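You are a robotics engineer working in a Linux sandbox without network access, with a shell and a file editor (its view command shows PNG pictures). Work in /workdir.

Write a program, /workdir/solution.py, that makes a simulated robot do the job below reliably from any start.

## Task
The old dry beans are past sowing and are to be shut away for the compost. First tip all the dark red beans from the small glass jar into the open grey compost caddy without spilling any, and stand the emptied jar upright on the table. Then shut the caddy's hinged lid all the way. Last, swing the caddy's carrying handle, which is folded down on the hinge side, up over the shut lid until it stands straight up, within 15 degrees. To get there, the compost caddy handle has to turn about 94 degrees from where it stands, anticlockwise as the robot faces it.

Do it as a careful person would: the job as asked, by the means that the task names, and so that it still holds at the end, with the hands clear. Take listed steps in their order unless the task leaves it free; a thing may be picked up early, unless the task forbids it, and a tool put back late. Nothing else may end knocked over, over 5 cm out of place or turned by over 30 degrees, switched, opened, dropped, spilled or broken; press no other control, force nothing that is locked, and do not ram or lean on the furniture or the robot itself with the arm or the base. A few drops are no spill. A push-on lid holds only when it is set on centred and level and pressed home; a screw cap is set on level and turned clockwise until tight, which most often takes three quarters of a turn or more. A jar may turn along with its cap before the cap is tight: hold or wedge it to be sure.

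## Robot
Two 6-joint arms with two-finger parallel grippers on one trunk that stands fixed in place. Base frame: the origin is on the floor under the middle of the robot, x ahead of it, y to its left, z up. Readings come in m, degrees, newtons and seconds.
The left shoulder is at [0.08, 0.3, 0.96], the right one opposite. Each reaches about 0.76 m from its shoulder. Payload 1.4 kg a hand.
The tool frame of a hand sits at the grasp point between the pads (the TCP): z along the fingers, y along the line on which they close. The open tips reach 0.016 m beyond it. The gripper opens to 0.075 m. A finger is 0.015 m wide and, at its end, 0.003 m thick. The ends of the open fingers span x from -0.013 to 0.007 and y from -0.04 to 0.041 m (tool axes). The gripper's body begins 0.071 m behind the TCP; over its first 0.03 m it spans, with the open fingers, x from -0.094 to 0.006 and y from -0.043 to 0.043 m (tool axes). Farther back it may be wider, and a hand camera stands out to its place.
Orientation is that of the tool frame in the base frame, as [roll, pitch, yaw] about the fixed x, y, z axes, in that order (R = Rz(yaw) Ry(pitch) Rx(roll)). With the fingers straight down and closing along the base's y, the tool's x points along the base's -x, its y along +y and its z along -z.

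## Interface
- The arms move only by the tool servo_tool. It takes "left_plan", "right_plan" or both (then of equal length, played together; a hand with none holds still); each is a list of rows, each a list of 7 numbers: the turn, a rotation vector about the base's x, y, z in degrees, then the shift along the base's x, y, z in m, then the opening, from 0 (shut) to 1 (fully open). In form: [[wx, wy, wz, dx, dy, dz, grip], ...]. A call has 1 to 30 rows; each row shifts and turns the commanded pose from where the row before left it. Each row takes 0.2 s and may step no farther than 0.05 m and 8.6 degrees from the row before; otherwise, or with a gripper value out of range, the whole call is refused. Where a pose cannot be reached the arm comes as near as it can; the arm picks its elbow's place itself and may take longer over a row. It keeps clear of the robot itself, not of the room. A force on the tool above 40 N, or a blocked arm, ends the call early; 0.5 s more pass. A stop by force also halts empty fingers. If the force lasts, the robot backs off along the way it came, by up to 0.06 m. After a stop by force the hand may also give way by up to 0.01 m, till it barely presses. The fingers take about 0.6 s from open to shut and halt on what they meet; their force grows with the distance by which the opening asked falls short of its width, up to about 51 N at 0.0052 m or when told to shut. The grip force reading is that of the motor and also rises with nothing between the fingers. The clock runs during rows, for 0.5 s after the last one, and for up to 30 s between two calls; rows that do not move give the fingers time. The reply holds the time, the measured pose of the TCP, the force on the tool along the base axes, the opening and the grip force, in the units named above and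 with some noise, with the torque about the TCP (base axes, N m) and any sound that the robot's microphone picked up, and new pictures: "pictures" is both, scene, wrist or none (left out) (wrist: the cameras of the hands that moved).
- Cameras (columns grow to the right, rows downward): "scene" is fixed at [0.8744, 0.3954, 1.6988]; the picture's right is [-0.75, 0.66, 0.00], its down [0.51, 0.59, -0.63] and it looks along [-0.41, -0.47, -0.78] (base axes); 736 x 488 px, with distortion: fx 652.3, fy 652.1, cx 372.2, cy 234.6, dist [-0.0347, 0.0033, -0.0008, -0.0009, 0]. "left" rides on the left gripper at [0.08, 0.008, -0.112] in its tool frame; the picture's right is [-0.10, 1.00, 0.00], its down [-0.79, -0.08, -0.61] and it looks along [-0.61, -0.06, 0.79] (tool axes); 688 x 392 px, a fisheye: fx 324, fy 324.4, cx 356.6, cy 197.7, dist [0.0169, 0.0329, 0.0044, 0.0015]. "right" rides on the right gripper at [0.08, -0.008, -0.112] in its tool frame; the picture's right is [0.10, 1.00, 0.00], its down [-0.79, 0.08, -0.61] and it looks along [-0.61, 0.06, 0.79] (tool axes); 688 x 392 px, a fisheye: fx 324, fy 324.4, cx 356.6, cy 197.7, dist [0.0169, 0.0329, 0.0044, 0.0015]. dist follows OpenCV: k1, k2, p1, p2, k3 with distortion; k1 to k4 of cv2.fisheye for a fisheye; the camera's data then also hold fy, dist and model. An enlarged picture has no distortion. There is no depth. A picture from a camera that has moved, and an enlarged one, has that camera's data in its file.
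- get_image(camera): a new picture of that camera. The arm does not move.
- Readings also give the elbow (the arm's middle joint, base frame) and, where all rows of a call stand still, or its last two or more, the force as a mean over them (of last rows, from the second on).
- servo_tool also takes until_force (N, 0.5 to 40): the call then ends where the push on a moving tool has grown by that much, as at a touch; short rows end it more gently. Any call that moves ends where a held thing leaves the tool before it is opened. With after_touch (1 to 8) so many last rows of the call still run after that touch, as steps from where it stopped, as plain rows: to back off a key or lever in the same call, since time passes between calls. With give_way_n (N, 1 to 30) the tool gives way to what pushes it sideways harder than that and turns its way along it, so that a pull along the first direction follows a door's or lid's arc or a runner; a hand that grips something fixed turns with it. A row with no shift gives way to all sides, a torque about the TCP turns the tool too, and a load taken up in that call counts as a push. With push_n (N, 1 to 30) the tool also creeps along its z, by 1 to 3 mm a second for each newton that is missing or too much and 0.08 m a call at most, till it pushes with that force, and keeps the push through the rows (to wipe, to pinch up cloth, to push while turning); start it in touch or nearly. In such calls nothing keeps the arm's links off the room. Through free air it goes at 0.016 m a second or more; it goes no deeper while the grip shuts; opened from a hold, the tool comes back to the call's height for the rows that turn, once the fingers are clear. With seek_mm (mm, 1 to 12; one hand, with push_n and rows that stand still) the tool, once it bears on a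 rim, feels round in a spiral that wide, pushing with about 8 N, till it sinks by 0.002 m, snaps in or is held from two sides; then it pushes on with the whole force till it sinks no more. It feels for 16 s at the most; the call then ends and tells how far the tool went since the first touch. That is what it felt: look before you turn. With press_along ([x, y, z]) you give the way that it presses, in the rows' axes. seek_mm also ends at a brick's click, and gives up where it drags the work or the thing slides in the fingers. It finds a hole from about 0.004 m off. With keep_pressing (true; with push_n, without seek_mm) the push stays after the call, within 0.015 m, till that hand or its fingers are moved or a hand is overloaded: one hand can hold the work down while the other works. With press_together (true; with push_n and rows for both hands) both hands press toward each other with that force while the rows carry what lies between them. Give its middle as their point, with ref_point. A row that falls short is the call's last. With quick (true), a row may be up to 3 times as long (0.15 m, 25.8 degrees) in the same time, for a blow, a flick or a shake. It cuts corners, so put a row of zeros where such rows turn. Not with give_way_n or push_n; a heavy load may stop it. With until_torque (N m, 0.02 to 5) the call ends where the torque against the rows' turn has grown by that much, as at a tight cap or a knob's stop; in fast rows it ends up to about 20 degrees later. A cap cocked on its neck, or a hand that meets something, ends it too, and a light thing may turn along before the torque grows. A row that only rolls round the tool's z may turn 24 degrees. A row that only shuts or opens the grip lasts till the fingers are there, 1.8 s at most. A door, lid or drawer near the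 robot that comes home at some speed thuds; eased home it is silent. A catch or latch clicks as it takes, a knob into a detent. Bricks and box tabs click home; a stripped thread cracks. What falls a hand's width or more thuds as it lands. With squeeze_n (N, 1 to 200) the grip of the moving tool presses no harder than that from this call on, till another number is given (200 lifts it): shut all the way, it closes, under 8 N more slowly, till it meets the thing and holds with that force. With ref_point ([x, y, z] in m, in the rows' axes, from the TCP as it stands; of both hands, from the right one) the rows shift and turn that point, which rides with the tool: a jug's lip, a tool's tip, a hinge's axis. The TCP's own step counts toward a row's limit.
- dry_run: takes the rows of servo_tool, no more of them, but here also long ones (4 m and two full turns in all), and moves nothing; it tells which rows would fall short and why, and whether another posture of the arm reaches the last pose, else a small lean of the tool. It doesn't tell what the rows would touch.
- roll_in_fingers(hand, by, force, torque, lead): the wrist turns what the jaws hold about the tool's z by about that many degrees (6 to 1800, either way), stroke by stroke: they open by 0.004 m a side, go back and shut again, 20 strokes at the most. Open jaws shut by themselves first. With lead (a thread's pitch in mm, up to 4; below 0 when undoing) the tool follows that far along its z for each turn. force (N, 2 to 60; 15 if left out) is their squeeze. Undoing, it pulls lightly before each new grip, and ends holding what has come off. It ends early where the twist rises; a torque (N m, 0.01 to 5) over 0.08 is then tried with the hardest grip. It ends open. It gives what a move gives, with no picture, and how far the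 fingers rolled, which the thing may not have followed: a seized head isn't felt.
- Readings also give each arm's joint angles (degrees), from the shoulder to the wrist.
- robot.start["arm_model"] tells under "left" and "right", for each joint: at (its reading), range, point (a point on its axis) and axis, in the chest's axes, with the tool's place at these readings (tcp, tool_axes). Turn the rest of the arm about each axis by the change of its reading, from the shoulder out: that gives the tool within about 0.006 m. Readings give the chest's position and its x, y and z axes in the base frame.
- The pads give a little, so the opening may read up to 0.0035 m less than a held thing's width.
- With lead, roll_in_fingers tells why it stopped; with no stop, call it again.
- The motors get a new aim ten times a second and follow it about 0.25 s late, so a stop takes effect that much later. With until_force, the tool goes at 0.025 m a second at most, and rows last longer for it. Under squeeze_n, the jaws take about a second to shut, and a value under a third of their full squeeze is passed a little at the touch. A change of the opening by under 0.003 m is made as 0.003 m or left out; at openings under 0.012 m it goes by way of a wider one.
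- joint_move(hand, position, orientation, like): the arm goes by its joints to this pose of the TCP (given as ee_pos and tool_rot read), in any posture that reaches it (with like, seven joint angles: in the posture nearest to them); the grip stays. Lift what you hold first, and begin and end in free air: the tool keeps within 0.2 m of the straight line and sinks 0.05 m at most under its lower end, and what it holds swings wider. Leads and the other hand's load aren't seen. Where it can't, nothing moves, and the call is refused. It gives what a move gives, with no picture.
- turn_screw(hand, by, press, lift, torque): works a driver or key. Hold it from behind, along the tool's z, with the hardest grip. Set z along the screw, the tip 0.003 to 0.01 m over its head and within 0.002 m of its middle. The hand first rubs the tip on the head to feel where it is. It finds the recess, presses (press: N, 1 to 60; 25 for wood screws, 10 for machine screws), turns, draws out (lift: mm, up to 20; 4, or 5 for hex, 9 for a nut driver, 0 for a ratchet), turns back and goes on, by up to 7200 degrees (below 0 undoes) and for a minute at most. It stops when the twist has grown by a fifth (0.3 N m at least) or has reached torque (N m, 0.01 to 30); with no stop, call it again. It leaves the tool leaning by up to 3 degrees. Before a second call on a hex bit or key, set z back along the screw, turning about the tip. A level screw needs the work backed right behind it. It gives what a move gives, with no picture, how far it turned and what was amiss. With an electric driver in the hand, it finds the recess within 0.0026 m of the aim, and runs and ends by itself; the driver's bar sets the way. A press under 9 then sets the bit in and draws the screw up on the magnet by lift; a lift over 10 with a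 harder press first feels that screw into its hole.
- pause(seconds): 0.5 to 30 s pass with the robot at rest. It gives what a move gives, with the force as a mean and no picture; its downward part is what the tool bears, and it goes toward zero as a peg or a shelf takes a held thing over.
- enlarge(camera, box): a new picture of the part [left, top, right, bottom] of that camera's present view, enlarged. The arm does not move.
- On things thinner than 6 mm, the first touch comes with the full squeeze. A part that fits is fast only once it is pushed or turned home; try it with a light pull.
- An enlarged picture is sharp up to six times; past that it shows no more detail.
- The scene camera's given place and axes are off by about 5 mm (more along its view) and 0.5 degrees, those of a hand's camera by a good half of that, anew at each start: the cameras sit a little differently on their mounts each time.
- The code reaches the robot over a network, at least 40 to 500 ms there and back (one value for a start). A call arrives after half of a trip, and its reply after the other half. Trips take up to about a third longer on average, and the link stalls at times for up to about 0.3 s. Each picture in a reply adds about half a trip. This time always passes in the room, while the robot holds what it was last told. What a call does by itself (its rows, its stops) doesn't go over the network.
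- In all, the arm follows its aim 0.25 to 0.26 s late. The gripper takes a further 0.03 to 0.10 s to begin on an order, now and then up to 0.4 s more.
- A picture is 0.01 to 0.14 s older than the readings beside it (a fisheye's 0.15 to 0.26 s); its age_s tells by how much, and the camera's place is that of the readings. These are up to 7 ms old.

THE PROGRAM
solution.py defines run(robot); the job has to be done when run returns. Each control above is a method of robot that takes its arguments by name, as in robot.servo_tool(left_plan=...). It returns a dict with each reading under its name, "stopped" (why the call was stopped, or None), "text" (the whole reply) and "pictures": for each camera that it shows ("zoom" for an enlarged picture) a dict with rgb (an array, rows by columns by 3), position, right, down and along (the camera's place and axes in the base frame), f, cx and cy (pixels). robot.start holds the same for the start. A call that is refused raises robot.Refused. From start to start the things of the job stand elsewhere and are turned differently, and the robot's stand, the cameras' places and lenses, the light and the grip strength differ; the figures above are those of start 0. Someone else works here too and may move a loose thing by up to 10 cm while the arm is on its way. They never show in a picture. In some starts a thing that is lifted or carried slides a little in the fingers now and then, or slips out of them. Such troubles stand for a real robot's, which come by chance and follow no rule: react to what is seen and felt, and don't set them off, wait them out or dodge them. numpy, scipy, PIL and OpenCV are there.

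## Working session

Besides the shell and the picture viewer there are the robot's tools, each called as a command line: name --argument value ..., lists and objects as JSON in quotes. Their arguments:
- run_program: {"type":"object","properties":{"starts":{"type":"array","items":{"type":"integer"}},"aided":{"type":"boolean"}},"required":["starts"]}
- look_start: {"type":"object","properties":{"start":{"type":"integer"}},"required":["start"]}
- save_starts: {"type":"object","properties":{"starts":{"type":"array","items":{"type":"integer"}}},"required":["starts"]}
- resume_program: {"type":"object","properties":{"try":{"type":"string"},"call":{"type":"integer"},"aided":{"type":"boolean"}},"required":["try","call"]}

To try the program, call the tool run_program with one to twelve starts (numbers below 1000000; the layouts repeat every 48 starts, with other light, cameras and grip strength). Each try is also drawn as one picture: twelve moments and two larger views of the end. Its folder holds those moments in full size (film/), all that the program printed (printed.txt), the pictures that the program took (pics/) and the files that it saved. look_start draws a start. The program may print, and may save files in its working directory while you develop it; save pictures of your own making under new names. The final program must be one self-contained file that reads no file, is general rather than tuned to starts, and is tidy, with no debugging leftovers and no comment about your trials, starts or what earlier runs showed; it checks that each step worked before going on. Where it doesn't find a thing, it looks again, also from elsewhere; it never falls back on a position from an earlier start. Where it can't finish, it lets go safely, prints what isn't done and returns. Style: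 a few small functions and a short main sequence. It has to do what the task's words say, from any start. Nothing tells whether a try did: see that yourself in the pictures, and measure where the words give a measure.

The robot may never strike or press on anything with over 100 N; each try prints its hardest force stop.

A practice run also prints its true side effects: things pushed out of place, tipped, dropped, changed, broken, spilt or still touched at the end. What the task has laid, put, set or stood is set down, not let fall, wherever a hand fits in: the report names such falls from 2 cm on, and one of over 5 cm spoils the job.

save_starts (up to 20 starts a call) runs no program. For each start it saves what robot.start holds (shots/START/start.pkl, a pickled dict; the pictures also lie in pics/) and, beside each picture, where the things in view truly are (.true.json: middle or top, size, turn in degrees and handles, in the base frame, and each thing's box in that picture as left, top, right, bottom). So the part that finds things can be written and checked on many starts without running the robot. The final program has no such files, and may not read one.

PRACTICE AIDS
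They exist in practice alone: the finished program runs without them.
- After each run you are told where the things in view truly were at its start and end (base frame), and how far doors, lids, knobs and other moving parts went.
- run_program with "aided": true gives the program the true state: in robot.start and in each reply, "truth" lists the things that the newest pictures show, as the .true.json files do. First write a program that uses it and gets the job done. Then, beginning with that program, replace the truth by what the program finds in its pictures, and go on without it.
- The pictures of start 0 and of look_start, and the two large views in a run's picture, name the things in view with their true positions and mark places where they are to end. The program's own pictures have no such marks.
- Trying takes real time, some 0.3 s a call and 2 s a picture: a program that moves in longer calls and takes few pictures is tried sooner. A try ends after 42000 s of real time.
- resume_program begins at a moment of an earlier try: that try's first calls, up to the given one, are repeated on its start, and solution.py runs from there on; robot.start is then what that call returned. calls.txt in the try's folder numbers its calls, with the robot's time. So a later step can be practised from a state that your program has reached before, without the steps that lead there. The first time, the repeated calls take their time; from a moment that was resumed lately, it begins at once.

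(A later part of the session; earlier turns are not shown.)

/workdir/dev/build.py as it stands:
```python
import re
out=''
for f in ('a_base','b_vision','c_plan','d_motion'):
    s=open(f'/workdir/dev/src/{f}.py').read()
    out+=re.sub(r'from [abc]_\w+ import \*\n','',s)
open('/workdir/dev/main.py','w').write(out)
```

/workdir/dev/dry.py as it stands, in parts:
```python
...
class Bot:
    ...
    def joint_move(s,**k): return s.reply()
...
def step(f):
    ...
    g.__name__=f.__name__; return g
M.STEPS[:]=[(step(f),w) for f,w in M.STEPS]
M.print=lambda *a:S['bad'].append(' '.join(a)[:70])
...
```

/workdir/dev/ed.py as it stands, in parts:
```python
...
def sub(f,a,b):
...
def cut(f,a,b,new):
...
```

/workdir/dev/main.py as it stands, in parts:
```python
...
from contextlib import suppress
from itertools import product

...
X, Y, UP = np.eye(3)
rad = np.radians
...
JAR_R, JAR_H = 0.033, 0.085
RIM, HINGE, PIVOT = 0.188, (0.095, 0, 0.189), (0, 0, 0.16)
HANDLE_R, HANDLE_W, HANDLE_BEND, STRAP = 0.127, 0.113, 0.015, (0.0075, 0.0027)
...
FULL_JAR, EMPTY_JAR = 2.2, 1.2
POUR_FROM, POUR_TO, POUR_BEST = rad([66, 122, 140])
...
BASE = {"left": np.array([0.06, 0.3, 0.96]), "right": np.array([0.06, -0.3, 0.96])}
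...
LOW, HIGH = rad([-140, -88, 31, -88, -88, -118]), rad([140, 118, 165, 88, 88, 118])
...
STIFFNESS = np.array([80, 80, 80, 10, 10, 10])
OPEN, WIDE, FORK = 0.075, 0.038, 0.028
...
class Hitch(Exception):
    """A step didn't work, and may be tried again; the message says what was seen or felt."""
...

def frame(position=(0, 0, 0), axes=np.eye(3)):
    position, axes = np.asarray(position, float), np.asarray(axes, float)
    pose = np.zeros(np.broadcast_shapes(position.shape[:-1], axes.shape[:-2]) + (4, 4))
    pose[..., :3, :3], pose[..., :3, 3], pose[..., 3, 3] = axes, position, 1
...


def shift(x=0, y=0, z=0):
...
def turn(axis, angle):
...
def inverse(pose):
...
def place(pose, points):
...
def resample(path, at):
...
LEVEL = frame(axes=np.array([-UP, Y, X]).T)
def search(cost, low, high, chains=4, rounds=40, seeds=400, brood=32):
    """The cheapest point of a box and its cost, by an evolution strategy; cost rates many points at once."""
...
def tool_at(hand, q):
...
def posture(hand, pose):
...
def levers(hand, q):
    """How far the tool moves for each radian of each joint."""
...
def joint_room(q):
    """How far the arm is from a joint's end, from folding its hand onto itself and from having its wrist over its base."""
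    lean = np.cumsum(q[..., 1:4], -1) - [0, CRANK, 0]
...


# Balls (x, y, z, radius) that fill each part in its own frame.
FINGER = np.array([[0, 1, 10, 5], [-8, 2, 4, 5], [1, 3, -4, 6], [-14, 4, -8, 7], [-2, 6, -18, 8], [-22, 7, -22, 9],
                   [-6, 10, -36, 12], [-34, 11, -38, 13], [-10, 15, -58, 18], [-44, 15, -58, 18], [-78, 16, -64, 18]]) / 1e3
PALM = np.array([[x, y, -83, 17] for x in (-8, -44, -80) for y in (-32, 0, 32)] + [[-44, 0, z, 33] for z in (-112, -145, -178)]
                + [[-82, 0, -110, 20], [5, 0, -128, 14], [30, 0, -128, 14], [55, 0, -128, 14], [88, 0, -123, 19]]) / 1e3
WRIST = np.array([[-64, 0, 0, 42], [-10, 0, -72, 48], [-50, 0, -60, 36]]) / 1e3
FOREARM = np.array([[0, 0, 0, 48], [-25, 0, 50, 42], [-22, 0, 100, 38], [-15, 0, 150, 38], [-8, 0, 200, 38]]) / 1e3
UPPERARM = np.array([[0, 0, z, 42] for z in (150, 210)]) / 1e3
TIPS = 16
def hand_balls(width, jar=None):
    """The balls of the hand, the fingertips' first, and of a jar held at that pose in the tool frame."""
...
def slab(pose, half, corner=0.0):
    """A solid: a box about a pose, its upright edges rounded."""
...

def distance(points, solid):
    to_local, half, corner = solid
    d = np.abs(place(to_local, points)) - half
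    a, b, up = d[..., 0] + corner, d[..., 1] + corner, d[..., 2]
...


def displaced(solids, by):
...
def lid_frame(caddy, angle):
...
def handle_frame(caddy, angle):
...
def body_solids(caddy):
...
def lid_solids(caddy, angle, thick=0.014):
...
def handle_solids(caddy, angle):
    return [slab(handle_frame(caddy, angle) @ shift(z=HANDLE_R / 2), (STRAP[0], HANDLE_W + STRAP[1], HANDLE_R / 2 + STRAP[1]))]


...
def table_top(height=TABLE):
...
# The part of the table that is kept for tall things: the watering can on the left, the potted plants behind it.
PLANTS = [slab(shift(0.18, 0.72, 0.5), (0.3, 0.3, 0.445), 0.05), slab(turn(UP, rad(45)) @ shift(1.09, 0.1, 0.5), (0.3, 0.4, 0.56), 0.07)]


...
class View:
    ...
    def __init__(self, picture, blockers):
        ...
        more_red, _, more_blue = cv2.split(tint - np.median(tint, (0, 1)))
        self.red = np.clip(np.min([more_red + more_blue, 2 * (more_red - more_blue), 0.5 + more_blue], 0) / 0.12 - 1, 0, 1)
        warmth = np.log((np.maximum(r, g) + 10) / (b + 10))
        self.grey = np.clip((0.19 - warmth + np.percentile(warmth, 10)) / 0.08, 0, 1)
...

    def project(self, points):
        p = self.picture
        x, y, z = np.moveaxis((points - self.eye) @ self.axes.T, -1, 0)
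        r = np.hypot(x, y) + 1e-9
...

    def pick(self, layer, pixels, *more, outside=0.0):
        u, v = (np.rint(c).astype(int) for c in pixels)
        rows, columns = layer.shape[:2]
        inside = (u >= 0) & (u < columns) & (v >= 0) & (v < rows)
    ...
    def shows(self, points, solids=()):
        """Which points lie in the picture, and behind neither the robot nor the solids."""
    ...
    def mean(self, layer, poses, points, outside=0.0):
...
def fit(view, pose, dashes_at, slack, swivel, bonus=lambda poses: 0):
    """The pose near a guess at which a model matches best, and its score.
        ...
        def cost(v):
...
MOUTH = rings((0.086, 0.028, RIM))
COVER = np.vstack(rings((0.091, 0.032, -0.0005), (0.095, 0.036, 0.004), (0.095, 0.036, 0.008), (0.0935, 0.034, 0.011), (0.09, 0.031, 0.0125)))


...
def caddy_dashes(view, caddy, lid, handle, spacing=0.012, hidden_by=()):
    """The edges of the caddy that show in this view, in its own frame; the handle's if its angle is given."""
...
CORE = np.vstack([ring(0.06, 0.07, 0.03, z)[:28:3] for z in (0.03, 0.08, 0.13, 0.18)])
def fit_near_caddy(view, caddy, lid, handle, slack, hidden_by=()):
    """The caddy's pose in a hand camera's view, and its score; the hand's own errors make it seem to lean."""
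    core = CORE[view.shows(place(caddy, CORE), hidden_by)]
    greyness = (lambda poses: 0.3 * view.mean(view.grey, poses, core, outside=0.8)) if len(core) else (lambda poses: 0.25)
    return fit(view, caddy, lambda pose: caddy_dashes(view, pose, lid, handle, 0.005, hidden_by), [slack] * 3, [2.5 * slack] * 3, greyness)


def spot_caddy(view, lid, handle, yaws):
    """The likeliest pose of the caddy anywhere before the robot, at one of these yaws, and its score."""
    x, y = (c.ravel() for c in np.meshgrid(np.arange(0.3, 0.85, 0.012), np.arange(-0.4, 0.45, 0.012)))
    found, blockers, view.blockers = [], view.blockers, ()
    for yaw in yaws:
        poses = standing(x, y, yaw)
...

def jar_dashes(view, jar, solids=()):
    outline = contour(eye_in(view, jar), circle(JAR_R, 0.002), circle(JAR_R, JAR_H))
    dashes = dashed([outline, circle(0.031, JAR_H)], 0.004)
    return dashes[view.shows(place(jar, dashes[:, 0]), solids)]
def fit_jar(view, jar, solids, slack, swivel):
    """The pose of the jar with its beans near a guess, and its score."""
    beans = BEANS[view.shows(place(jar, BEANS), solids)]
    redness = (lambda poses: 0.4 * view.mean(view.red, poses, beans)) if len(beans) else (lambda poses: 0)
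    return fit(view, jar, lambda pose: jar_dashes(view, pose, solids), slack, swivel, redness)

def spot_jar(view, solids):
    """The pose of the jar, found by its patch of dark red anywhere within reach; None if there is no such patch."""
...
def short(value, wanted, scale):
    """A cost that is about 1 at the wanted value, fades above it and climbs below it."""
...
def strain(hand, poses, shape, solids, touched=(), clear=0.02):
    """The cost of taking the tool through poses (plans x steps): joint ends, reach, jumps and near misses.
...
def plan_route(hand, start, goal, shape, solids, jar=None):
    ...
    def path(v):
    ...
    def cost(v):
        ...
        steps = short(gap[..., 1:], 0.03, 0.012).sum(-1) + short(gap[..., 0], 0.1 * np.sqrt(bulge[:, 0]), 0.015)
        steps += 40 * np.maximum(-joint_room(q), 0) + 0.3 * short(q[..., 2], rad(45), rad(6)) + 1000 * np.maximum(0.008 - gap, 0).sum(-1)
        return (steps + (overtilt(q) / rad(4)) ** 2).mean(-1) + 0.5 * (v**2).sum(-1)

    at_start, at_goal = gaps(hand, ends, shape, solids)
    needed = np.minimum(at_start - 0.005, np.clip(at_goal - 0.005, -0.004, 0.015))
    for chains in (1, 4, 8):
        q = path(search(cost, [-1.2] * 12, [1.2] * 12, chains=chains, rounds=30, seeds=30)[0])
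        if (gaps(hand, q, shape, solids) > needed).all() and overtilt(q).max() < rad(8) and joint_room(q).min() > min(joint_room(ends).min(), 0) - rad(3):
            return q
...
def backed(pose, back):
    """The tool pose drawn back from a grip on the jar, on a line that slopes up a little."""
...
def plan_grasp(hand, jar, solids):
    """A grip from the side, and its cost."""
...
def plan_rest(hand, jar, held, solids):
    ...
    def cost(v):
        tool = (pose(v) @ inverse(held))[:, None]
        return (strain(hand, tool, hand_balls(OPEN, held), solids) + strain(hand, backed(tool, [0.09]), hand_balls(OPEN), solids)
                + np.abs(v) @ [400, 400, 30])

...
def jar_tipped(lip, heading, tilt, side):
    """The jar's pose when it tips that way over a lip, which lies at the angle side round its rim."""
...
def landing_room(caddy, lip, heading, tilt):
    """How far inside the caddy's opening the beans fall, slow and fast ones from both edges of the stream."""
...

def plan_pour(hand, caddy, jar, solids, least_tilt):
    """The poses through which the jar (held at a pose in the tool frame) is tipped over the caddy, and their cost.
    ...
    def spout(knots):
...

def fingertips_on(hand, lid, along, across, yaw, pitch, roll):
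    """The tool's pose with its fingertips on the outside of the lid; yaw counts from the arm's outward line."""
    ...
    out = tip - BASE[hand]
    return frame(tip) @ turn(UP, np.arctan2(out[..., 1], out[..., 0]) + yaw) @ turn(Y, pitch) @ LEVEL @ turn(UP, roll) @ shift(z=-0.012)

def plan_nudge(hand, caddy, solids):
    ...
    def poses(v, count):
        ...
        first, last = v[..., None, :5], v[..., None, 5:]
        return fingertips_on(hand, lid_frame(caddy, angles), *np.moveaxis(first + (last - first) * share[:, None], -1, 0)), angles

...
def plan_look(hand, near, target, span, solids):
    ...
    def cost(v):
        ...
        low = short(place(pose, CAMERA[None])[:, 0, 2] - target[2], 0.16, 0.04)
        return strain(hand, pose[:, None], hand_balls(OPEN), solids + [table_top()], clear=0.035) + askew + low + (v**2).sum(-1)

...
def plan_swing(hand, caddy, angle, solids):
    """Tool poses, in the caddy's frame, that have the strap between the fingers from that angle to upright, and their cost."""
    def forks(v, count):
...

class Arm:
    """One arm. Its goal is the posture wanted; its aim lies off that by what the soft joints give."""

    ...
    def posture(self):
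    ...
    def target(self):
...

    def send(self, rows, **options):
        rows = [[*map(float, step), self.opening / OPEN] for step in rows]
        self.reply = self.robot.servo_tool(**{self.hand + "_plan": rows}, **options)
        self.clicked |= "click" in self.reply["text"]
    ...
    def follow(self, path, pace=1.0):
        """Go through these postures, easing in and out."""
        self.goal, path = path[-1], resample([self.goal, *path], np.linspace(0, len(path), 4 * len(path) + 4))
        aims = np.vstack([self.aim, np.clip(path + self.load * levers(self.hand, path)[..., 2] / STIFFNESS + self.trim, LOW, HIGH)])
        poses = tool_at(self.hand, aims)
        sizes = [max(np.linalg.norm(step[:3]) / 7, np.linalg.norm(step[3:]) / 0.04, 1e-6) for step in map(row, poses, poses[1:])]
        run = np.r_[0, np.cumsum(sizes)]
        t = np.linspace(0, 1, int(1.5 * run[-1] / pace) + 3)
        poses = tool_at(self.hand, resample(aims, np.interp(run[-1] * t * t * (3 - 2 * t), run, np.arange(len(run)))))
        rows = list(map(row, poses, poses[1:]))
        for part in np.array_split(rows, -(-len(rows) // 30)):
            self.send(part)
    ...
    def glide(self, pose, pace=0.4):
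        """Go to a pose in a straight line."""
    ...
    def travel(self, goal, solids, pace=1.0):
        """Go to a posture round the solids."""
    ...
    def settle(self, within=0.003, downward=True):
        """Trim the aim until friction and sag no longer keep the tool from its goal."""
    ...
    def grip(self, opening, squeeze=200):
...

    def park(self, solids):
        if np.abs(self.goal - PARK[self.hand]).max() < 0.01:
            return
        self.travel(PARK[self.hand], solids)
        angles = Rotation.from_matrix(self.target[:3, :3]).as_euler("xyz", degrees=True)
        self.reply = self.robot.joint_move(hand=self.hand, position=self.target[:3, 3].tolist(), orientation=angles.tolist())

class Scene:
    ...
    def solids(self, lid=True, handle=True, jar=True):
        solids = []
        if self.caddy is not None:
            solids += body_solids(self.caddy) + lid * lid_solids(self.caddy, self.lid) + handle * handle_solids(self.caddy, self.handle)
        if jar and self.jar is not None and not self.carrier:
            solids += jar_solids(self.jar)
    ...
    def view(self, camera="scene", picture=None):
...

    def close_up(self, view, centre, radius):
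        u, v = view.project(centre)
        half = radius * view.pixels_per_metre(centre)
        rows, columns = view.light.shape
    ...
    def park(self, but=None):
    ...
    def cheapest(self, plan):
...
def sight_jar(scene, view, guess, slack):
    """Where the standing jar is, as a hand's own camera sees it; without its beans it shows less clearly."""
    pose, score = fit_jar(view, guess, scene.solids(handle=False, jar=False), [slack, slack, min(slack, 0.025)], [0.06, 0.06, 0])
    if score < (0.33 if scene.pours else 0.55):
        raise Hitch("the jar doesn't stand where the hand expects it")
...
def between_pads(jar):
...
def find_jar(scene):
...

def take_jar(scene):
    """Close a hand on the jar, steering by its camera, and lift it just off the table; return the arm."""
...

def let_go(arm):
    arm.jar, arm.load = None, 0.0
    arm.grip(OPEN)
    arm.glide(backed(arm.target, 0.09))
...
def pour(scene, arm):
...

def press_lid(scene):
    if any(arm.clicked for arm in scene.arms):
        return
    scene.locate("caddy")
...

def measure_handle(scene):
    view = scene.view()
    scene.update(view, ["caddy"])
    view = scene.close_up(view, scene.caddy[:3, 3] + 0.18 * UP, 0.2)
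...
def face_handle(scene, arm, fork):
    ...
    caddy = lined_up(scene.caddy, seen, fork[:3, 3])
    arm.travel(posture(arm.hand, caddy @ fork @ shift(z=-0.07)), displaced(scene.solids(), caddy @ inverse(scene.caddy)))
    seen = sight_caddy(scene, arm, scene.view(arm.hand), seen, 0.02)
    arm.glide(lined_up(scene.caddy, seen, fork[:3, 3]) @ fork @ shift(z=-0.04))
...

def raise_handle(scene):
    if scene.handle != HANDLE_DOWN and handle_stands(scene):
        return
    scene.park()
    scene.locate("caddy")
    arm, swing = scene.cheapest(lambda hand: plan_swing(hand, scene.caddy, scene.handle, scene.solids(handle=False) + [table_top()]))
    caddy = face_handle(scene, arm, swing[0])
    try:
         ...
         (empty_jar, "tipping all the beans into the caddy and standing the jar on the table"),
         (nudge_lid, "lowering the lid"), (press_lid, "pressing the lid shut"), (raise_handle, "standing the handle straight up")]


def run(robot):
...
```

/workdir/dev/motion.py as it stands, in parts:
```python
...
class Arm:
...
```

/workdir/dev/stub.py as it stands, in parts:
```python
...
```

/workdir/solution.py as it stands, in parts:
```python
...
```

```bash
cd /workdir/dev; cat ed.py; cat > e30.py <<'E'
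from ed import *
# ---- base
sub(A,'''    """How far the arm is from a joint's end, from folding its hand onto itself and from having its wrist over its base."""''',
'''    """How far the arm is from a joint's end, from folding onto itself and from having its wrist over its base."""''')
cut(A,'FINGER = np.array','WRIST = np.array','''FINGER = np.array([[0, 1, 10, 5], [-8, 2, 4, 5], [1, 3, -4, 6], [-14, 4, -8, 7], [-2, 6, -18, 8], [-22, 7, -22, 9],
                   [-6, 10, -36, 12], [-34, 11, -38, 13], [-10, 15, -58, 18], [-44, 15, -58, 18],
                   [-78, 16, -64, 18]]) / 1e3
PALM = np.array([[x, y, -83, 17] for x in (-8, -44, -80) for y in (-32, 0, 32)]
                + [[-44, 0, z, 33] for z in (-112, -145, -178)] + [[x, 0, -128, 14] for x in (5, 30, 55)]
                + [[-82, 0, -110, 20], [88, 0, -123, 19]]) / 1e3
''')
sub(A,'''    return [slab(handle_frame(caddy, angle) @ shift(z=HANDLE_R / 2), (STRAP[0], HANDLE_W + STRAP[1], HANDLE_R / 2 + STRAP[1]))]''',
'''    half = STRAP[0], HANDLE_W + STRAP[1], HANDLE_R / 2 + STRAP[1]
    return [slab(handle_frame(caddy, angle) @ shift(z=HANDLE_R / 2), half)]''')
sub(A,'''(0.3, 0.3, 0.445), 0.05), slab(turn''','''(0.3, 0.3, 0.445), 0.05),
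          slab(turn''')
sub(A,'''def distance(points, solid):
''','''def distance(points, solid):
    """How far the points lie outside a solid; below zero inside it."""
''')
sub(A,'''def frame(position=(0, 0, 0), axes=np.eye(3)):
''','''def frame(position=(0, 0, 0), axes=np.eye(3)):
    """The pose at a position, with these axes as its columns."""
''')
# ---- vision
sub(B,'''        self.red = np.clip(np.min([more_red + more_blue, 2 * (more_red - more_blue), 0.5 + more_blue], 0) / 0.12 - 1, 0, 1)
''','''        crimson = np.min([more_red + more_blue, 2 * (more_red - more_blue), 0.5 + more_blue], 0)
        self.red = np.clip(crimson / 0.12 - 1, 0, 1)
''')
sub(B,'''(0.095, 0.036, 0.008), (0.0935''','''(0.095, 0.036, 0.008),
                        (0.0935''')
cut(B,'''    core = CORE[view.shows''','''def spot_caddy''','''    core = CORE[view.shows(place(caddy, CORE), hidden_by)]

    def greyness(poses):
        return 0.3 * view.mean(view.grey, poses, core, outside=0.8) if len(core) else 0.25

    return fit(view, caddy, lambda pose: caddy_dashes(view, pose, lid, handle, 0.005, hidden_by),
               [slack] * 3, [2.5 * slack] * 3, greyness)


''')
cut(B,'''    redness = (lambda''','''def spot_jar''','''
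    def redness(poses):
        return 0.4 * view.mean(view.red, poses, beans) if len(beans) else 0

    return fit(view, jar, lambda pose: jar_dashes(view, pose, solids), slack, swivel, redness)


''')
sub(B,'''    def project(self, points):
''','''    def project(self, points):
        """The columns and rows at which points of the room show."""
''')
sub(B,'''    def pick(self, layer, pixels, *more, outside=0.0):
''','''    def pick(self, layer, pixels, *more, outside=0.0):
        """A map's values at these pixels."""
''')
sub(B,'''def jar_dashes(view, jar, solids=()):
''','''def jar_dashes(view, jar, solids=()):
    """The edges of the jar that show in this view, in its own frame."""
''')
# ---- plan
sub(C,'''        steps += 40 * np.maximum(-joint_room(q), 0) + 0.3 * short(q[..., 2], rad(45), rad(6)) + 1000 * np.maximum(0.008 - gap, 0).sum(-1)
''','''        steps += 40 * np.maximum(-joint_room(q), 0) + 0.3 * short(q[..., 2], rad(45), rad(6))
        steps += 1000 * np.maximum(0.008 - gap, 0).sum(-1)
''')
sub(C,'''    for chains in (1, 4, 8):
        q = path(''','''    room = min(joint_room(ends).min(), 0) - rad(3)
    for chains in (1, 4, 8):
        q = path(''')
sub(C,'''joint_room(q).min() > min(joint_room(ends).min(), 0) - rad(3):''','''joint_room(q).min() > room:''')
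sub(C,'''        return (strain(hand, tool, hand_balls(OPEN, held), solids) + strain(hand, backed(tool, [0.09]), hand_balls(OPEN), solids)
                + np.abs(v) @ [400, 400, 30])''','''        return (strain(hand, tool, hand_balls(OPEN, held), solids) + np.abs(v) @ [400, 400, 30]
                + strain(hand, backed(tool, [0.09]), hand_balls(OPEN), solids))''')
cut(C,'def plan_pour(','def fingertips_on','''def spout(hand, caddy, knots):
    """The lip, heading, tilt and side for knots of a pour.

    A knot is the lip's place over the rim's middle (3), the hand's bearing, the side of the jar that the
    beans leave by, which is to lie between the fingers, and the tilt.
    """
    out = caddy[:3, 3] - BASE[hand]
    heading = np.arctan2(out[1], out[0]) + knots[..., 3] + knots[..., 4]
    return caddy[:3, 3] + RIM * UP + knots[..., :3], heading, knots[..., 5], knots[..., 4]


def pour_cost(hand, caddy, jar, solids, a, b, count=4):
    """The cost of pouring from knot a to knot b, with the jar held at that pose in the tool frame."""
    knots = np.linspace(a, b, count, axis=-2)
    lip, heading, tilt, side = spout(hand, caddy, knots)
    spill = short(landing_room(caddy, lip, heading, tilt), np.interp(tilt, rad([68, 90]), [-0.01, 0.034]), 0.008)
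    spill += (side / np.interp(tilt, rad([80, 105]), rad([110, 56]))) ** 6 + 4 * knots[..., 2]
    swing = ((a - b) ** 2) @ [10, 10, 3, 0.3, 0.3, 0]
    poses = jar_tipped(lip, heading, tilt, side) @ inverse(jar)
    return strain(hand, poses, hand_balls(2 * JAR_R, jar), solids, clear=0.032) + spill.mean(-1) + swing


def knots_up_to(last, leg):
    """Five knots that end at about the given one, worked out backward from it; leg(a, b) is the cost between two."""
    knots = np.tile(last, (5, 1))
    knots[:, 5] = np.r_[POUR_FROM, rad([85, 98, 112]), last[5]]

    def refine(k, neighbours, reach):
        box = reach * np.array([0.07, 0.07, 0.13, 1, 0.8, 0])
        knots[k], _ = search(lambda v: sum(leg(v, knots[n]) for n in neighbours), knots[k] - box, knots[k] + box,
                             chains=2, rounds=20, seeds=150)

    for k in (3, 2, 1, 0):
        knots[k, :5] = knots[k + 1, :5]
        refine(k, [k + 1], 1)
    for k in (1, 2, 3, 4, 2, 1, 0):
        refine(k, [n for n in (k - 1, k + 1) if 0 <= n < 5], 0.6)
    return knots


def plan_pour(hand, caddy, jar, solids, least_tilt):
    """The jar's poses for a pour, and their cost. The steepest is the hardest to reach, so it is found first."""
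    leg, plans = partial(pour_cost, hand, caddy, jar, solids), []

    def shallow(knots):
        return ((POUR_BEST - knots[..., 5]) / rad(16)) ** 2

    for sign in (1, -1) * 4:
        if len(plans) > 1 and min(price for price, _ in plans) < 1.5:
            break
        ends = np.sort(sign * np.array([[0.3, 0], [2, 1.4]]), axis=0)
        last, _ = search(lambda v: leg(v, v, 1) + shallow(v), [-0.07, -0.07, 0.03, *ends[0], least_tilt],
                         [0.07, 0.07, 0.2, *ends[1], POUR_BEST], chains=6, rounds=50)
        knots = knots_up_to(last, leg)
        plans.append((leg(knots[:-1], knots[1:]).max() + shallow(last), knots))
    price, knots = min(plans, key=lambda plan: plan[0])
    return jar_tipped(*spout(hand, caddy, resample(knots, np.linspace(0, 4, 17)))), price


''')
sub(A,'from itertools import product','from functools import partial\nfrom itertools import product')
sub(C,'''    return frame(tip) @ turn(UP, np.arctan2(out[..., 1], out[..., 0]) + yaw) @ turn(Y, pitch) @ LEVEL @ turn(UP, roll) @ shift(z=-0.012)''',
'''    heading = np.arctan2(out[..., 1], out[..., 0]) + yaw
    return frame(tip) @ turn(UP, heading) @ turn(Y, pitch) @ LEVEL @ turn(UP, roll) @ shift(z=-0.012)''')
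sub(C,'''        return fingertips_on(hand, lid_frame(caddy, angles), *np.moveaxis(first + (last - first) * share[:, None], -1, 0)), angles''',
'''        touch = np.moveaxis(first + (last - first) * share[:, None], -1, 0)
        return fingertips_on(hand, lid_frame(caddy, angles), *touch), angles''')
sub(C,'''        return strain(hand, pose[:, None], hand_balls(OPEN), solids + [table_top()], clear=0.035) + askew + low + (v**2).sum(-1)''',
'''        cramped = strain(hand, pose[:, None], hand_balls(OPEN), solids + [table_top()], clear=0.035)
        return cramped + askew + low + (v**2).sum(-1)''')
sub(C,'''"""Tool poses, in the caddy's frame, that have the strap between the fingers from that angle to upright, and their cost."""''',
'''"""Tool poses (caddy's frame) with the strap between the fingers from that angle to upright, and their cost."""''')
# ---- motion
sub(D,'''    def send(self, rows, **options):
''','''    def send(self, rows, **options):
        """Play the rows; object if the call ends early."""
''')
sub(D,'''        aims = np.vstack([self.aim, np.clip(path + self.load * levers(self.hand, path)[..., 2] / STIFFNESS + self.trim, LOW, HIGH)])
        poses = tool_at(self.hand, aims)
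        sizes = [max(np.linalg.norm(step[:3]) / 7, np.linalg.norm(step[3:]) / 0.04, 1e-6) for step in map(row, poses, poses[1:])]
        run = np.r_[0, np.cumsum(sizes)]
        t = np.linspace(0, 1, int(1.5 * run[-1] / pace) + 3)
        poses = tool_at(self.hand, resample(aims, np.interp(run[-1] * t * t * (3 - 2 * t), run, np.arange(len(run)))))
        rows = list(map(row, poses, poses[1:]))
''','''        sag = self.load * levers(self.hand, path)[..., 2] / STIFFNESS
        aims = np.vstack([self.aim, np.clip(path + sag + self.trim, LOW, HIGH)])
        rows = eased_rows(self.hand, aims, pace)
''')
sub(D,'''        """Go through these postures, easing in and out."""''','''        """Go through these postures, aiming off by the sag that the load will cause."""''')
sub(D,'''class Arm:
''','''def eased_rows(hand, path, pace):
    """The rows that take the tool through these postures, easing in and out."""
    poses = tool_at(hand, path)
    steps = np.array(list(map(row, poses, poses[1:])))
    sizes = np.maximum(np.linalg.norm(steps[:, :3], axis=1) / 7, np.linalg.norm(steps[:, 3:], axis=1) / 0.04)
    run = np.r_[0, np.cumsum(np.maximum(sizes, 1e-6))]
    t = np.linspace(0, 1, int(1.5 * run[-1] / pace) + 3)
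    poses = tool_at(hand, resample(path, np.interp(run[-1] * t * t * (3 - 2 * t), run, np.arange(len(run)))))
    return list(map(row, poses, poses[1:]))


class Arm:
''')
sub(D,'''    def park(self, solids):
        if np.abs''','''    def park(self, solids):
        """Fold the arm away to its side, out of the scene camera's way."""
        if np.abs''')
sub(D,'''        angles = Rotation.from_matrix(self.target[:3, :3]).as_euler("xyz", degrees=True)
        self.reply = self.robot.joint_move(hand=self.hand, position=self.target[:3, 3].tolist(), orientation=angles.tolist())''',
'''        position, angles = self.target[:3, 3], Rotation.from_matrix(self.target[:3, :3]).as_euler("xyz", degrees=True)
        self.reply = self.robot.joint_move(hand=self.hand, position=position.tolist(), orientation=angles.tolist())''')
sub(D,'''        solids = []
        if self.caddy is not None:
            solids += body_solids(self.caddy) + lid * lid_solids(self.caddy, self.lid) + handle * handle_solids(self.caddy, self.handle)
''','''        """What the arms keep clear of; the lid, the handle or the jar can be left out."""
        solids = []
        if self.caddy is not None:
            solids += body_solids(self.caddy) + lid * lid_solids(self.caddy, self.lid)
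            solids += handle * handle_solids(self.caddy, self.handle)
''')
sub(D,'''    def close_up(self, view, centre, radius):
''','''    def close_up(self, view, centre, radius):
        """An enlarged view of the part of the scene camera's picture round a point."""
''')
sub(D,'''    pose, score = fit_jar(view, guess, scene.solids(handle=False, jar=False), [slack, slack, min(slack, 0.025)], [0.06, 0.06, 0])
''','''    solids = scene.solids(handle=False, jar=False)
    pose, score = fit_jar(view, guess, solids, [slack, slack, min(slack, 0.025)], [0.06, 0.06, 0])
''')
cut(D,'def take_jar(scene):','def let_go','''def close_on_jar(scene, arm, jar, hold):
    """Bring the open fingers round the jar, steering by the hand's camera, and shut them; return the jar's pose."""
    for back, slack in ((0.09, 0.03), (0.045, 0.015), (0, 0.008)):
        arm.glide(shift(z=0.006) @ backed(jar @ hold, back))  # The camera hangs close over the table.
        arm.settle()
        jar = sight_jar(scene, scene.view(arm.hand), jar, slack)
        if back > 0.05:
            hold, _ = plan_grasp(arm.hand, jar, scene.solids(jar=False))
    arm.glide(jar @ hold)
    arm.settle()
    arm.grip(0.056)
    if not 0.06 < arm.width < 0.071:
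        raise Hitch("the fingers have missed the jar")
    arm.grip(0)
    return sight_jar(scene, scene.view(arm.hand), jar, 0.008)


def take_jar(scene):
    """Grip the jar from the side and lift it just off the table; return the arm."""
    arm, jar = find_jar(scene)
    hold, _ = plan_grasp(arm.hand, jar, scene.solids(jar=False))
    arm.travel(posture(arm.hand, backed(jar @ hold, 0.1)), scene.solids(), pace=0.7)
    try:
        jar = close_on_jar(scene, arm, jar, hold)
    except Hitch:
        let_go(arm)
        raise
    arm.jar = between_pads(inverse(arm.pose) @ jar)
    scene.jar, arm.load, arm.trim = arm.pose @ arm.jar, FULL_JAR, 0
    arm.glide(shift(z=0.02) @ backed(arm.pose, 0.004), pace=0.2)
    arm.settle(0.007)
    return arm


''')
sub(D,'''def let_go(arm):
''','''def let_go(arm):
    """Open the fingers and draw them back from the jar."""
''')
sub(D,'''def press_lid(scene):
''','''def press_lid(scene):
    """Press on the lid over its catch, harder step by step, until the catch clicks."""
''')
sub(D,'''def measure_handle(scene):
''','''def measure_handle(scene):
    """The handle's angle from upright, as the scene camera shows it."""
''')
sub(D,'''def raise_handle(scene):
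''','''def raise_handle(scene):
    """Swing the handle up over the shut lid; then see, with the hands away, that it stands straight."""
''')
sub(D,'''    arm.travel(posture(arm.hand, caddy @ fork @ shift(z=-0.07)), displaced(scene.solids(), caddy @ inverse(scene.caddy)))
''','''    solids = displaced(scene.solids(), caddy @ inverse(scene.caddy))
    arm.travel(posture(arm.hand, caddy @ fork @ shift(z=-0.07)), solids)
''')
sub(D,'''    arm, swing = scene.cheapest(lambda hand: plan_swing(hand, scene.caddy, scene.handle, scene.solids(handle=False) + [table_top()]))
''','''    solids = scene.solids(handle=False) + [table_top()]
    arm, swing = scene.cheapest(lambda hand: plan_swing(hand, scene.caddy, scene.handle, solids))
''')
sub(D,'''         (nudge_lid, "lowering the lid"), (press_lid, "pressing the lid shut"), (raise_handle,''','''         (nudge_lid, "lowering the lid"),
         (press_lid, "pressing the lid shut"),
         (raise_handle,''')
E
python e30.py && python build.py && awk 'length>120 {print FILENAME":"FNR": "$0}' main.py; python -c "import main"; wc -l main.py; cat dry.py | head -60
```

```text
A,B,C,D=('/workdir/dev/src/%s.py'%n for n in ('a_base','b_vision','c_plan','d_motion'))
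W='/workdir/dev/wrap.py'
def sub(f,a,b):
    s=open(f).read(); assert s.count(a)==1,(f,s.count(a),a); open(f,'w').write(s.replace(a,b))
def cut(f,a,b,new):
    s=open(f).read(); i=s.index(a); j=s.index(b,i+1) if b else len(s); open(f,'w').write(s[:i]+new+s[j:])
1362 main.py
"""the whole program on a robot that does just as told, with eyes that see the truth but for an offset: dry.py seed move layouts..."""
import sys,pickle,time,numpy as np; sys.path.insert(0,'/workdir/dev')
import main as M
from main import *
L=pickle.load(open('/workdir/dev/layouts.pkl','rb'))
class Refused(Exception): pass
class Bot:
    Refused=Refused
    def __init__(s,l):
        s.p={h:tool_at(h,l['q'][h]) for h in BASE}; s.w={h:OPEN for h in BASE}; s.start=s.reply(); s.start['pictures']={'scene':1}; s.n=0; s.worst={}; s.elbow={}; s.rows=0
    def reply(s,text=''):
        o=dict(text=text,stopped=None)
        for h,p in s.p.items(): o.update({h+'_ee_pos':p[:3,3].copy(),h+'_tool_rot':Rotation.from_matrix(p[:3,:3]).as_euler('xyz',degrees=True),h+'_gripper_width':s.w[h]})
        return o
    def joint_move(s,**k): return s.reply()
    def servo_tool(s,**k):
        h='left' if 'left_plan' in k else 'right'; s.n+=1; arm=[a for a in S['scene'].arms if a.hand==h][0]; P=[]
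        for r in np.array(k[h+'_plan']):
            if np.linalg.norm(r[:3])>8.6 or np.linalg.norm(r[3:6])>.05: raise Refused('step')
            p=s.p[h]; s.p[h]=frame(p[:3,3]+r[3:6],Rotation.from_rotvec(r[:3],degrees=True).as_matrix()@p[:3,:3]); P.append(s.p[h]); s.rows+=1
        s.w[h]=r[6]*OPEN if r[6]>.8 or S['step']!='empty_jar' else .066
        q=posture(h,np.array(P)); q=q-arm.load*levers(h,q)[...,2]/STIFFNESS; c=frame(S['off'])@S['caddy']; st=S['step']
        so={'body':body_solids(c),'table':[table_top(TABLE+S['off'][2])],'trunk':TRUNK,'plants':PLANTS}
        if st in('clear_view','empty_jar'): so['lid']=lid_solids(c,LID_OPEN)
        if st!='raise_handle': so['handle']=handle_solids(c,HANDLE_DOWN)
        if st in('nudge_lid','press_lid','raise_handle'): so['jar']=jar_solids(S['scene'].jar)
        if st=='press_lid': del so['body']
        for n,x in so.items():
            g=gaps(h,q,hand_balls(s.w[h],None if n=='table' else arm.jar),x).min(); key=st[:5]+':'+n; s.worst[key]=min(s.worst.get(key,9),g)
        s.elbow[st[:5]]=min(s.elbow.get(st[:5],999),np.degrees(q[:,2].min()))
        s.p[h]=s.p[h]
        o=s.reply('click' if arm.load<-8 else '')
        pose=tool_at(h,q[-1]); o[h+'_ee_pos']=pose[:3,3]; o[h+'_tool_rot']=Rotation.from_matrix(pose[:3,:3]).as_euler('xyz',degrees=True)
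        if st=='empty_jar' and arm.jar is not None and arm.load==0: o[h+'_ee_pos']=np.r_[pose[:2,3],max(pose[2,3],(S['scene'].jar@inverse(arm.jar))[2,3])]
        return o
S={}
def update(sc,view,things):
    if 'caddy' in things: sc.caddy=frame(S['err'])@S['caddy']
    if 'jar' in things and not sc.pours: sc.jar=frame(S['err'])@S['jar']
    return set()
M.Scene.update=update; M.Scene.view=lambda *a,**k:None
oi=M.Scene.__init__
def init(s,r): oi(s,r); S['scene']=s
M.Scene.__init__=init
M.sight_jar=lambda sc,v,g,sl: frame(S['jar'][:3,3]+S['off'])
M.sight_held_jar=lambda *a:None; M.bean_area=lambda *a:0
M.sight_caddy=lambda *a: frame(S['off'])@S['caddy']
def lid(v,c): S["n"]=S.get("n",0)+1; return S["n"]%2==0
M.lid_is_down=lid
def mh(sc): return sc.handle
M.measure_handle=mh
sd=M.set_down
def set_down(sc,arm):
    old=S['jar']; S['jar']=standing(*(sc.jar[:3,3]-S['off'])[:2]); S['log'].append('rest%.0f'%(apart(old,S['jar'])*1e3)); sd(sc,arm)
M.set_down=set_down
def hook(n):
    f=getattr(M,n)
    def g(h,*a):
        o=f(h,*a)
        if o[1]<60 or n=='plan_pour': S['log'].append('%s%s%.1f'%(n[5:7],h[0].upper(),o[1])+('/%.0f'%np.degrees(tilt_of(o[0][-1])) if n=='plan_pour' else '/%.0f'%(o[0][:2,3]@o[0][:2,2]/np.linalg.norm(o[0][:2,2])*1e3) if n=='plan_grasp' else ''))
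```

```bash
cd /workdir/dev; python build.py; python -c "import main; print('ok')"; awk 'length>120' main.py | wc -l; OMP_NUM_THREADS=1 timeout 560 python dry.py 1 0 0 1 20 2>&1 | cut -c1-400
```

```text
ok
0
L0 grR0.0/-0 grR0.1/-0 grR0.1/-0 poR0.6/136 rest0 grR0.1/-0 nuL1.7 nuR0.0 prL3.5 prR5.6 swL1.1 swR1.8 |  |  23s
L1 grR0.0/0 grR0.0/-0 grR0.0/0 poR3.8/122 rest0 grR0.0/0 nuL2.5 nuR0.1 prL4.3 prR7.1 swL0.9 swR0.8 |  | empty33 29s
L20 grR14.3/-16 grR20.1/-20 grR20.1/-20 rest53 grR0.2/-0 grR0.6/-1 grR0.6/-1 poR2.0/125 rest0 grR0.6/-1 nuL0.0 nuR3.2 prL5.0 prR5.2 swL1.0 swR0.8 | empty:table-7 | empty32 30s
```

```bash
cd /workdir/dev; python - <<'E'
from ed import *
sub(W,"    M.STEPS[:]=[","    exec(open('/workdir/dev/tweak.py').read(),globals())\n    M.STEPS[:]=[")
E
cat > tweak.py <<'E'
_pp=M.plan_pour
def _short(h,c,j,so,t):
    jars,p=_pp(h,c,j,so,t)
    if not S['scene'].pours:
        keep=np.degrees(M.tilt_of(jars))<97
        jars=jars[np.round(np.linspace(0,keep.sum()-1,17)).astype(int)]
    return jars,p
M.plan_pour=_short
E
cat skip.txt; cp stub.py ../solution.py; cat sm.py
```

```text
nudge_lid press_lid raise_handle
"""one-screen digest of a batch: sm.py 026"""
import sys,pickle,glob,re,subprocess,numpy as np
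for d in sorted(glob.glob(f'/workdir/runs/{sys.argv[1]}_start*'),key=lambda d:int(d.split('start')[-1])):
    s=int(d.split('start')[-1]); L=open(d+'/log.txt').read()
    f=lambda p:re.findall(p,L)
    mn=lambda v:min(map(float,v)) if v else -1
    res=[np.linalg.norm(np.array(x.split(),float)) for x in f(r'settle .*-> \[([^\]]*)\]')]
    print(f'## {s} (L{s%48}) jar{mn(f(r"sight_jar.* ([0-9.]+)\n")):.2f} cad{mn(f(r"sight_caddy.* ([0-9.]+)\n")):.2f} held{mn(f(r"held: .* ([0-9.]+)\n")):.2f}','pitch',f(r'held: pitch (\S+)'),'empty',f(r'empty_jar \d.* ([0-9.]+)\n'),'rest',f(r'plan_rest (.*)'),'beans',f(r'bean_area (\d+)'),'pour',f(r'plan_pour (\S+)'),'settle max %.0f'%max(res or [0]),'handle',[(a,b) for a,b in f(r'handle (\S+) \S+ true (\S+)')][1:],sep=' ')
    for x in f(r'(HITCH.*|Traceback.*)'): print('   ',x[:150])
    t=subprocess.run(['python','/workdir/dev/tr.py',d.split('/')[-1]],capture_output=True,text=True).stdout.strip().split('\n')
    t=[re.sub(r' +',' ',x.replace(' servo_tool','').replace('.','')) for x in t if x and (('caddy' in x) or max(abs(float(v)) for v in re.search(r'\[(.*?)\]',x).group(1).split()[:2])>3.5)]
    if t: print('    moved:','; '.join(t))
```

run_program --starts '[240,245,248,255]' --aided true

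```text
start 240: the program ran to its end; ended at 341 s after 126 calls; force stops 0; side effects: seed jar was dropped, not set down; picture: runs/037_start240/film.png
truly, at the start (base frame, m): jar of bean seeds middle [0.759, -0.207, 0.783], turned -17.0 degrees; compost caddy middle [0.521, 0.096, 0.834], turned -178.0 degrees; compost caddy lid middle [0.525, -0.035, 1.019], turned to 108.0 degrees (shut 0.0, open 108.0); compost caddy handle middle [0.524, 0.002, 0.893], turned to -94.0 degrees (shut -94.0, open 94.0); garden trowel middle [0.577, 0.428, 0.755], turned -37.0 degrees; watering can middle [0.262, 0.601, 0.846], turned 135.0 degrees; leaf stalk middle [0.579, 0.61, 1.02], turned to -0.0 degrees (shut 0.0, open 60.0); elephant ear plant middle [0.707, 0.523, 0.898], turned -45.0 degrees; grey clay pot middle [0.707, 0.524, 0.812], turned -45.0 degrees
truly, at the end (base frame, m): jar of bean seeds middle [0.764, -0.216, 0.783], turned -14.0 degrees; compost caddy middle [0.521, 0.096, 0.834], turned -178.0 degrees; compost caddy lid middle [0.525, -0.035, 1.019], turned to 108.0 degrees (shut 0.0, open 108.0); compost caddy handle middle [0.524, 0.002, 0.893], turned to -94.0 degrees (shut -94.0, open 94.0); watering can middle [0.262, 0.601, 0.846], turned 135.0 degrees; leaf stalk middle [0.579, 0.61, 1.02], turned to -0.0 degrees (shut 0.0, open 60.0)
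truly, parts that move: compost caddy lid turns from 0 (shut) to 108 (open) degrees: 108 at the start, 108 to 108 on the way, 108 at the end; compost caddy handle turns from -94 (shut) to 94 (open) degrees: -94 at the start, -94 to -94 on the way, -94 at the end; leaf stalk turns from 0 (shut) to 60 (open) degrees: -0 at the start, -0 to -0 on the way, -0 at the end; leaf stalk turns from 0 (shut) to 60 (open) degrees: -0 at the start, -0 to -0 on the way, -0 at the end; leaf stalk turns from 0 (shut) to 60 (open) degrees: -0 at the start, -0 to -0 on the way, -0 at the end
empty_jar: the right arm stopped in row 13 (right hand): the held thing left the tool; the commanded pose is n
empty_jar: there are beans left in the jar

start 245: the program ran to its end; ended at 263 s after 97 calls; force stops 0; side effects: none; picture: runs/037_start245/film.png
truly, at the start (base frame, m): jar of bean seeds middle [0.665, -0.083, 0.783], turned 155.0 degrees; compost caddy middle [0.458, 0.184, 0.834], turned 35.0 degrees; patio table top [0.647, 0.173, 0.74], turned -45.0 degrees; compost caddy lid middle [0.384, 0.292, 1.019], turned to 108.0 degrees (shut 0.0, open 108.0); compost caddy handle middle [0.405, 0.262, 0.893], turned to -94.0 degrees (shut -94.0, open 94.0); sponge middle [0.081, 0.456, 0.756]; watering can middle [0.262, 0.601, 0.846], turned 135.0 degrees; garden trowel middle [0.577, 0.428, 0.755], turned -37.0 degrees; leaf stalk middle [0.579, 0.61, 1.02], turned to -0.0 degrees (shut 0.0, open 60.0); elephant ear bulb middle [0.373, 0.788, 0.789], turned 115.0 degrees; elephant ear plant middle [0.707, 0.523, 0.898], turned -45.0 degrees; grey clay pot middle [0.707, 0.524, 0.812], turned -45.0 degrees
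truly, at the end (base frame, m): jar of bean seeds middle [0.684, -0.076, 0.783], turned 151.0 degrees; compost caddy middle [0.458, 0.184, 0.834], turned 35.0 degrees; patio table top [0.647, 0.173, 0.74], turned -45.0 degrees; compost caddy lid middle [0.384, 0.292, 1.019], turned to 108.0 degrees (shut 0.0, open 108.0); compost caddy handle middle [0.405, 0.262, 0.893], turned to -94.0 degrees (shut -94.0, open 94.0); watering can middle [0.262, 0.601, 0.846], turned 135.0 degrees; leaf stalk middle [0.579, 0.61, 1.02], turned to -0.0 degrees (shut 0.0, open 60.0); sponge middle [0.081, 0.456, 0.756]
truly, parts that move: compost caddy lid turns from 0 (shut) to 108 (open) degrees: 108 at the start, 108 to 108 on the way, 108 at the end; compost caddy handle turns from -94 (shut) to 94 (open) degrees: -94 at the start, -94 to -94 on the way, -94 at the end; leaf stalk turns from 0 (shut) to 60 (open) degrees: -0 at the start, -0 to -0 on the way, -0 at the end; leaf stalk turns from 0 (shut) to 60 (open) degrees: -0 at the start, -0 to -0 on the way, -0 at the end; leaf stalk turns from 0 (shut) to 60 (open) degrees: -0 at the start, -0 to -0 on the way, -0 at the end; leaf stalk turns from 0 (shut) to 60 (open) degrees: 0 at the start, 0 to 0 on the way, 0 at the end
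empty_jar: there are beans left in the jar

start 248: the program ran to its end; ended at 261 s after 101 calls; force stops 0; side effects: none; picture: runs/037_start248/film.png
truly, at the start (base frame, m): jar of bean seeds middle [0.604, -0.233, 0.783], turned -80.0 degrees; compost caddy middle [0.554, 0.038, 0.834], turned 169.0 degrees; patio table top [0.682, 0.138, 0.74], turned -45.0 degrees; compost caddy lid middle [0.528, -0.09, 1.019], turned to 108.0 degrees (shut 0.0, open 108.0); compost caddy handle middle [0.535, -0.054, 0.893], turned to -94.0 degrees (shut -94.0, open 94.0); garden trowel middle [0.612, 0.393, 0.755], turned -37.0 degrees; watering can middle [0.297, 0.566, 0.846], turned 135.0 degrees; sponge middle [0.117, 0.421, 0.756]; leaf stalk middle [0.615, 0.575, 1.02], turned to -0.0 degrees (shut 0.0, open 60.0); elephant ear plant middle [0.743, 0.488, 0.898], turned -45.0 degrees; grey clay pot middle [0.742, 0.488, 0.812], turned -45.0 degrees
truly, at the end (base frame, m): jar of bean seeds middle [0.625, -0.245, 0.783], turned -68.0 degrees; compost caddy middle [0.554, 0.038, 0.834], turned 169.0 degrees; patio table top [0.682, 0.138, 0.74], turned -45.0 degrees; compost caddy lid middle [0.528, -0.09, 1.019], turned to 108.0 degrees (shut 0.0, open 108.0); compost caddy handle middle [0.535, -0.054, 0.893], turned to -94.0 degrees (shut -94.0, open 94.0); watering can middle [0.297, 0.566, 0.846], turned 135.0 degrees; sponge middle [0.117, 0.421, 0.756]; leaf stalk middle [0.615, 0.575, 1.02], turned to -0.0 degrees (shut 0.0, open 60.0)
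truly, parts that move: compost caddy lid turns from 0 (shut) to 108 (open) degrees: 108 at the start, 108 to 108 on the way, 108 at the end; compost caddy handle turns from -94 (shut) to 94 (open) degrees: -94 at the start, -94 to -94 on the way, -94 at the end; leaf stalk turns from 0 (shut) to 60 (open) degrees: -0 at the start, -0 to -0 on the way, -0 at the end
empty_jar: there are beans left in the jar

start 255: the program ran to its end; ended at 222 s after 92 calls; force stops 0; side effects: none; picture: runs/037_start255/film.png
truly, at the start (base frame, m): jar of bean seeds middle [0.617, -0.208, 0.783], turned -80.0 degrees; compost caddy middle [0.533, 0.165, 0.834], turned -55.0 degrees; patio table top [0.682, 0.138, 0.74], turned -45.0 degrees; compost caddy lid middle [0.64, 0.239, 1.019], turned to 108.0 degrees (shut 0.0, open 108.0); compost caddy handle middle [0.61, 0.218, 0.893], turned to -94.0 degrees (shut -94.0, open 94.0); sponge middle [0.117, 0.421, 0.756]; watering can middle [0.297, 0.566, 0.846], turned 135.0 degrees; garden trowel middle [0.612, 0.393, 0.755], turned -37.0 degrees; leaf stalk middle [0.615, 0.575, 1.02], turned to -0.0 degrees (shut 0.0, open 60.0)
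truly, at the end (base frame, m): jar of bean seeds middle [0.627, -0.198, 0.783], turned -81.0 degrees; compost caddy middle [0.533, 0.165, 0.834], turned -55.0 degrees; patio table top [0.682, 0.138, 0.74], turned -45.0 degrees; compost caddy lid middle [0.64, 0.239, 1.019], turned to 108.0 degrees (shut 0.0, open 108.0); compost caddy handle middle [0.61, 0.218, 0.893], turned to -94.0 degrees (shut -94.0, open 94.0); watering can middle [0.297, 0.566, 0.846], turned 135.0 degrees; sponge middle [0.117, 0.421, 0.756]; leaf stalk middle [0.615, 0.575, 1.02], turned to -0.0 degrees (shut 0.0, open 60.0)
truly, parts that move: compost caddy lid turns from 0 (shut) to 108 (open) degrees: 108 at the start, 108 to 108 on the way, 108 at the end; compost caddy handle turns from -94 (shut) to 94 (open) degrees: -94 at the start, -94 to -94 on the way, -94 at the end; leaf stalk turns from 0 (shut) to 60 (open) degrees: -0 at the start, -0 to -0 on the way, -0 at the end; leaf stalk turns from 0 (shut) to 60 (open) degrees: -0 at the start, -0 to -0 on the way, -0 at the end; leaf stalk turns from 0 (shut) to 60 (open) degrees: -0 at the start, -0 to -0 on the way, -0 at the end; leaf stalk turns from 0 (shut) to 60 (open) degrees: 0 at the start, 0 to 0 on the way, 0 at the end
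empty_jar: there are beans left in the jar
```

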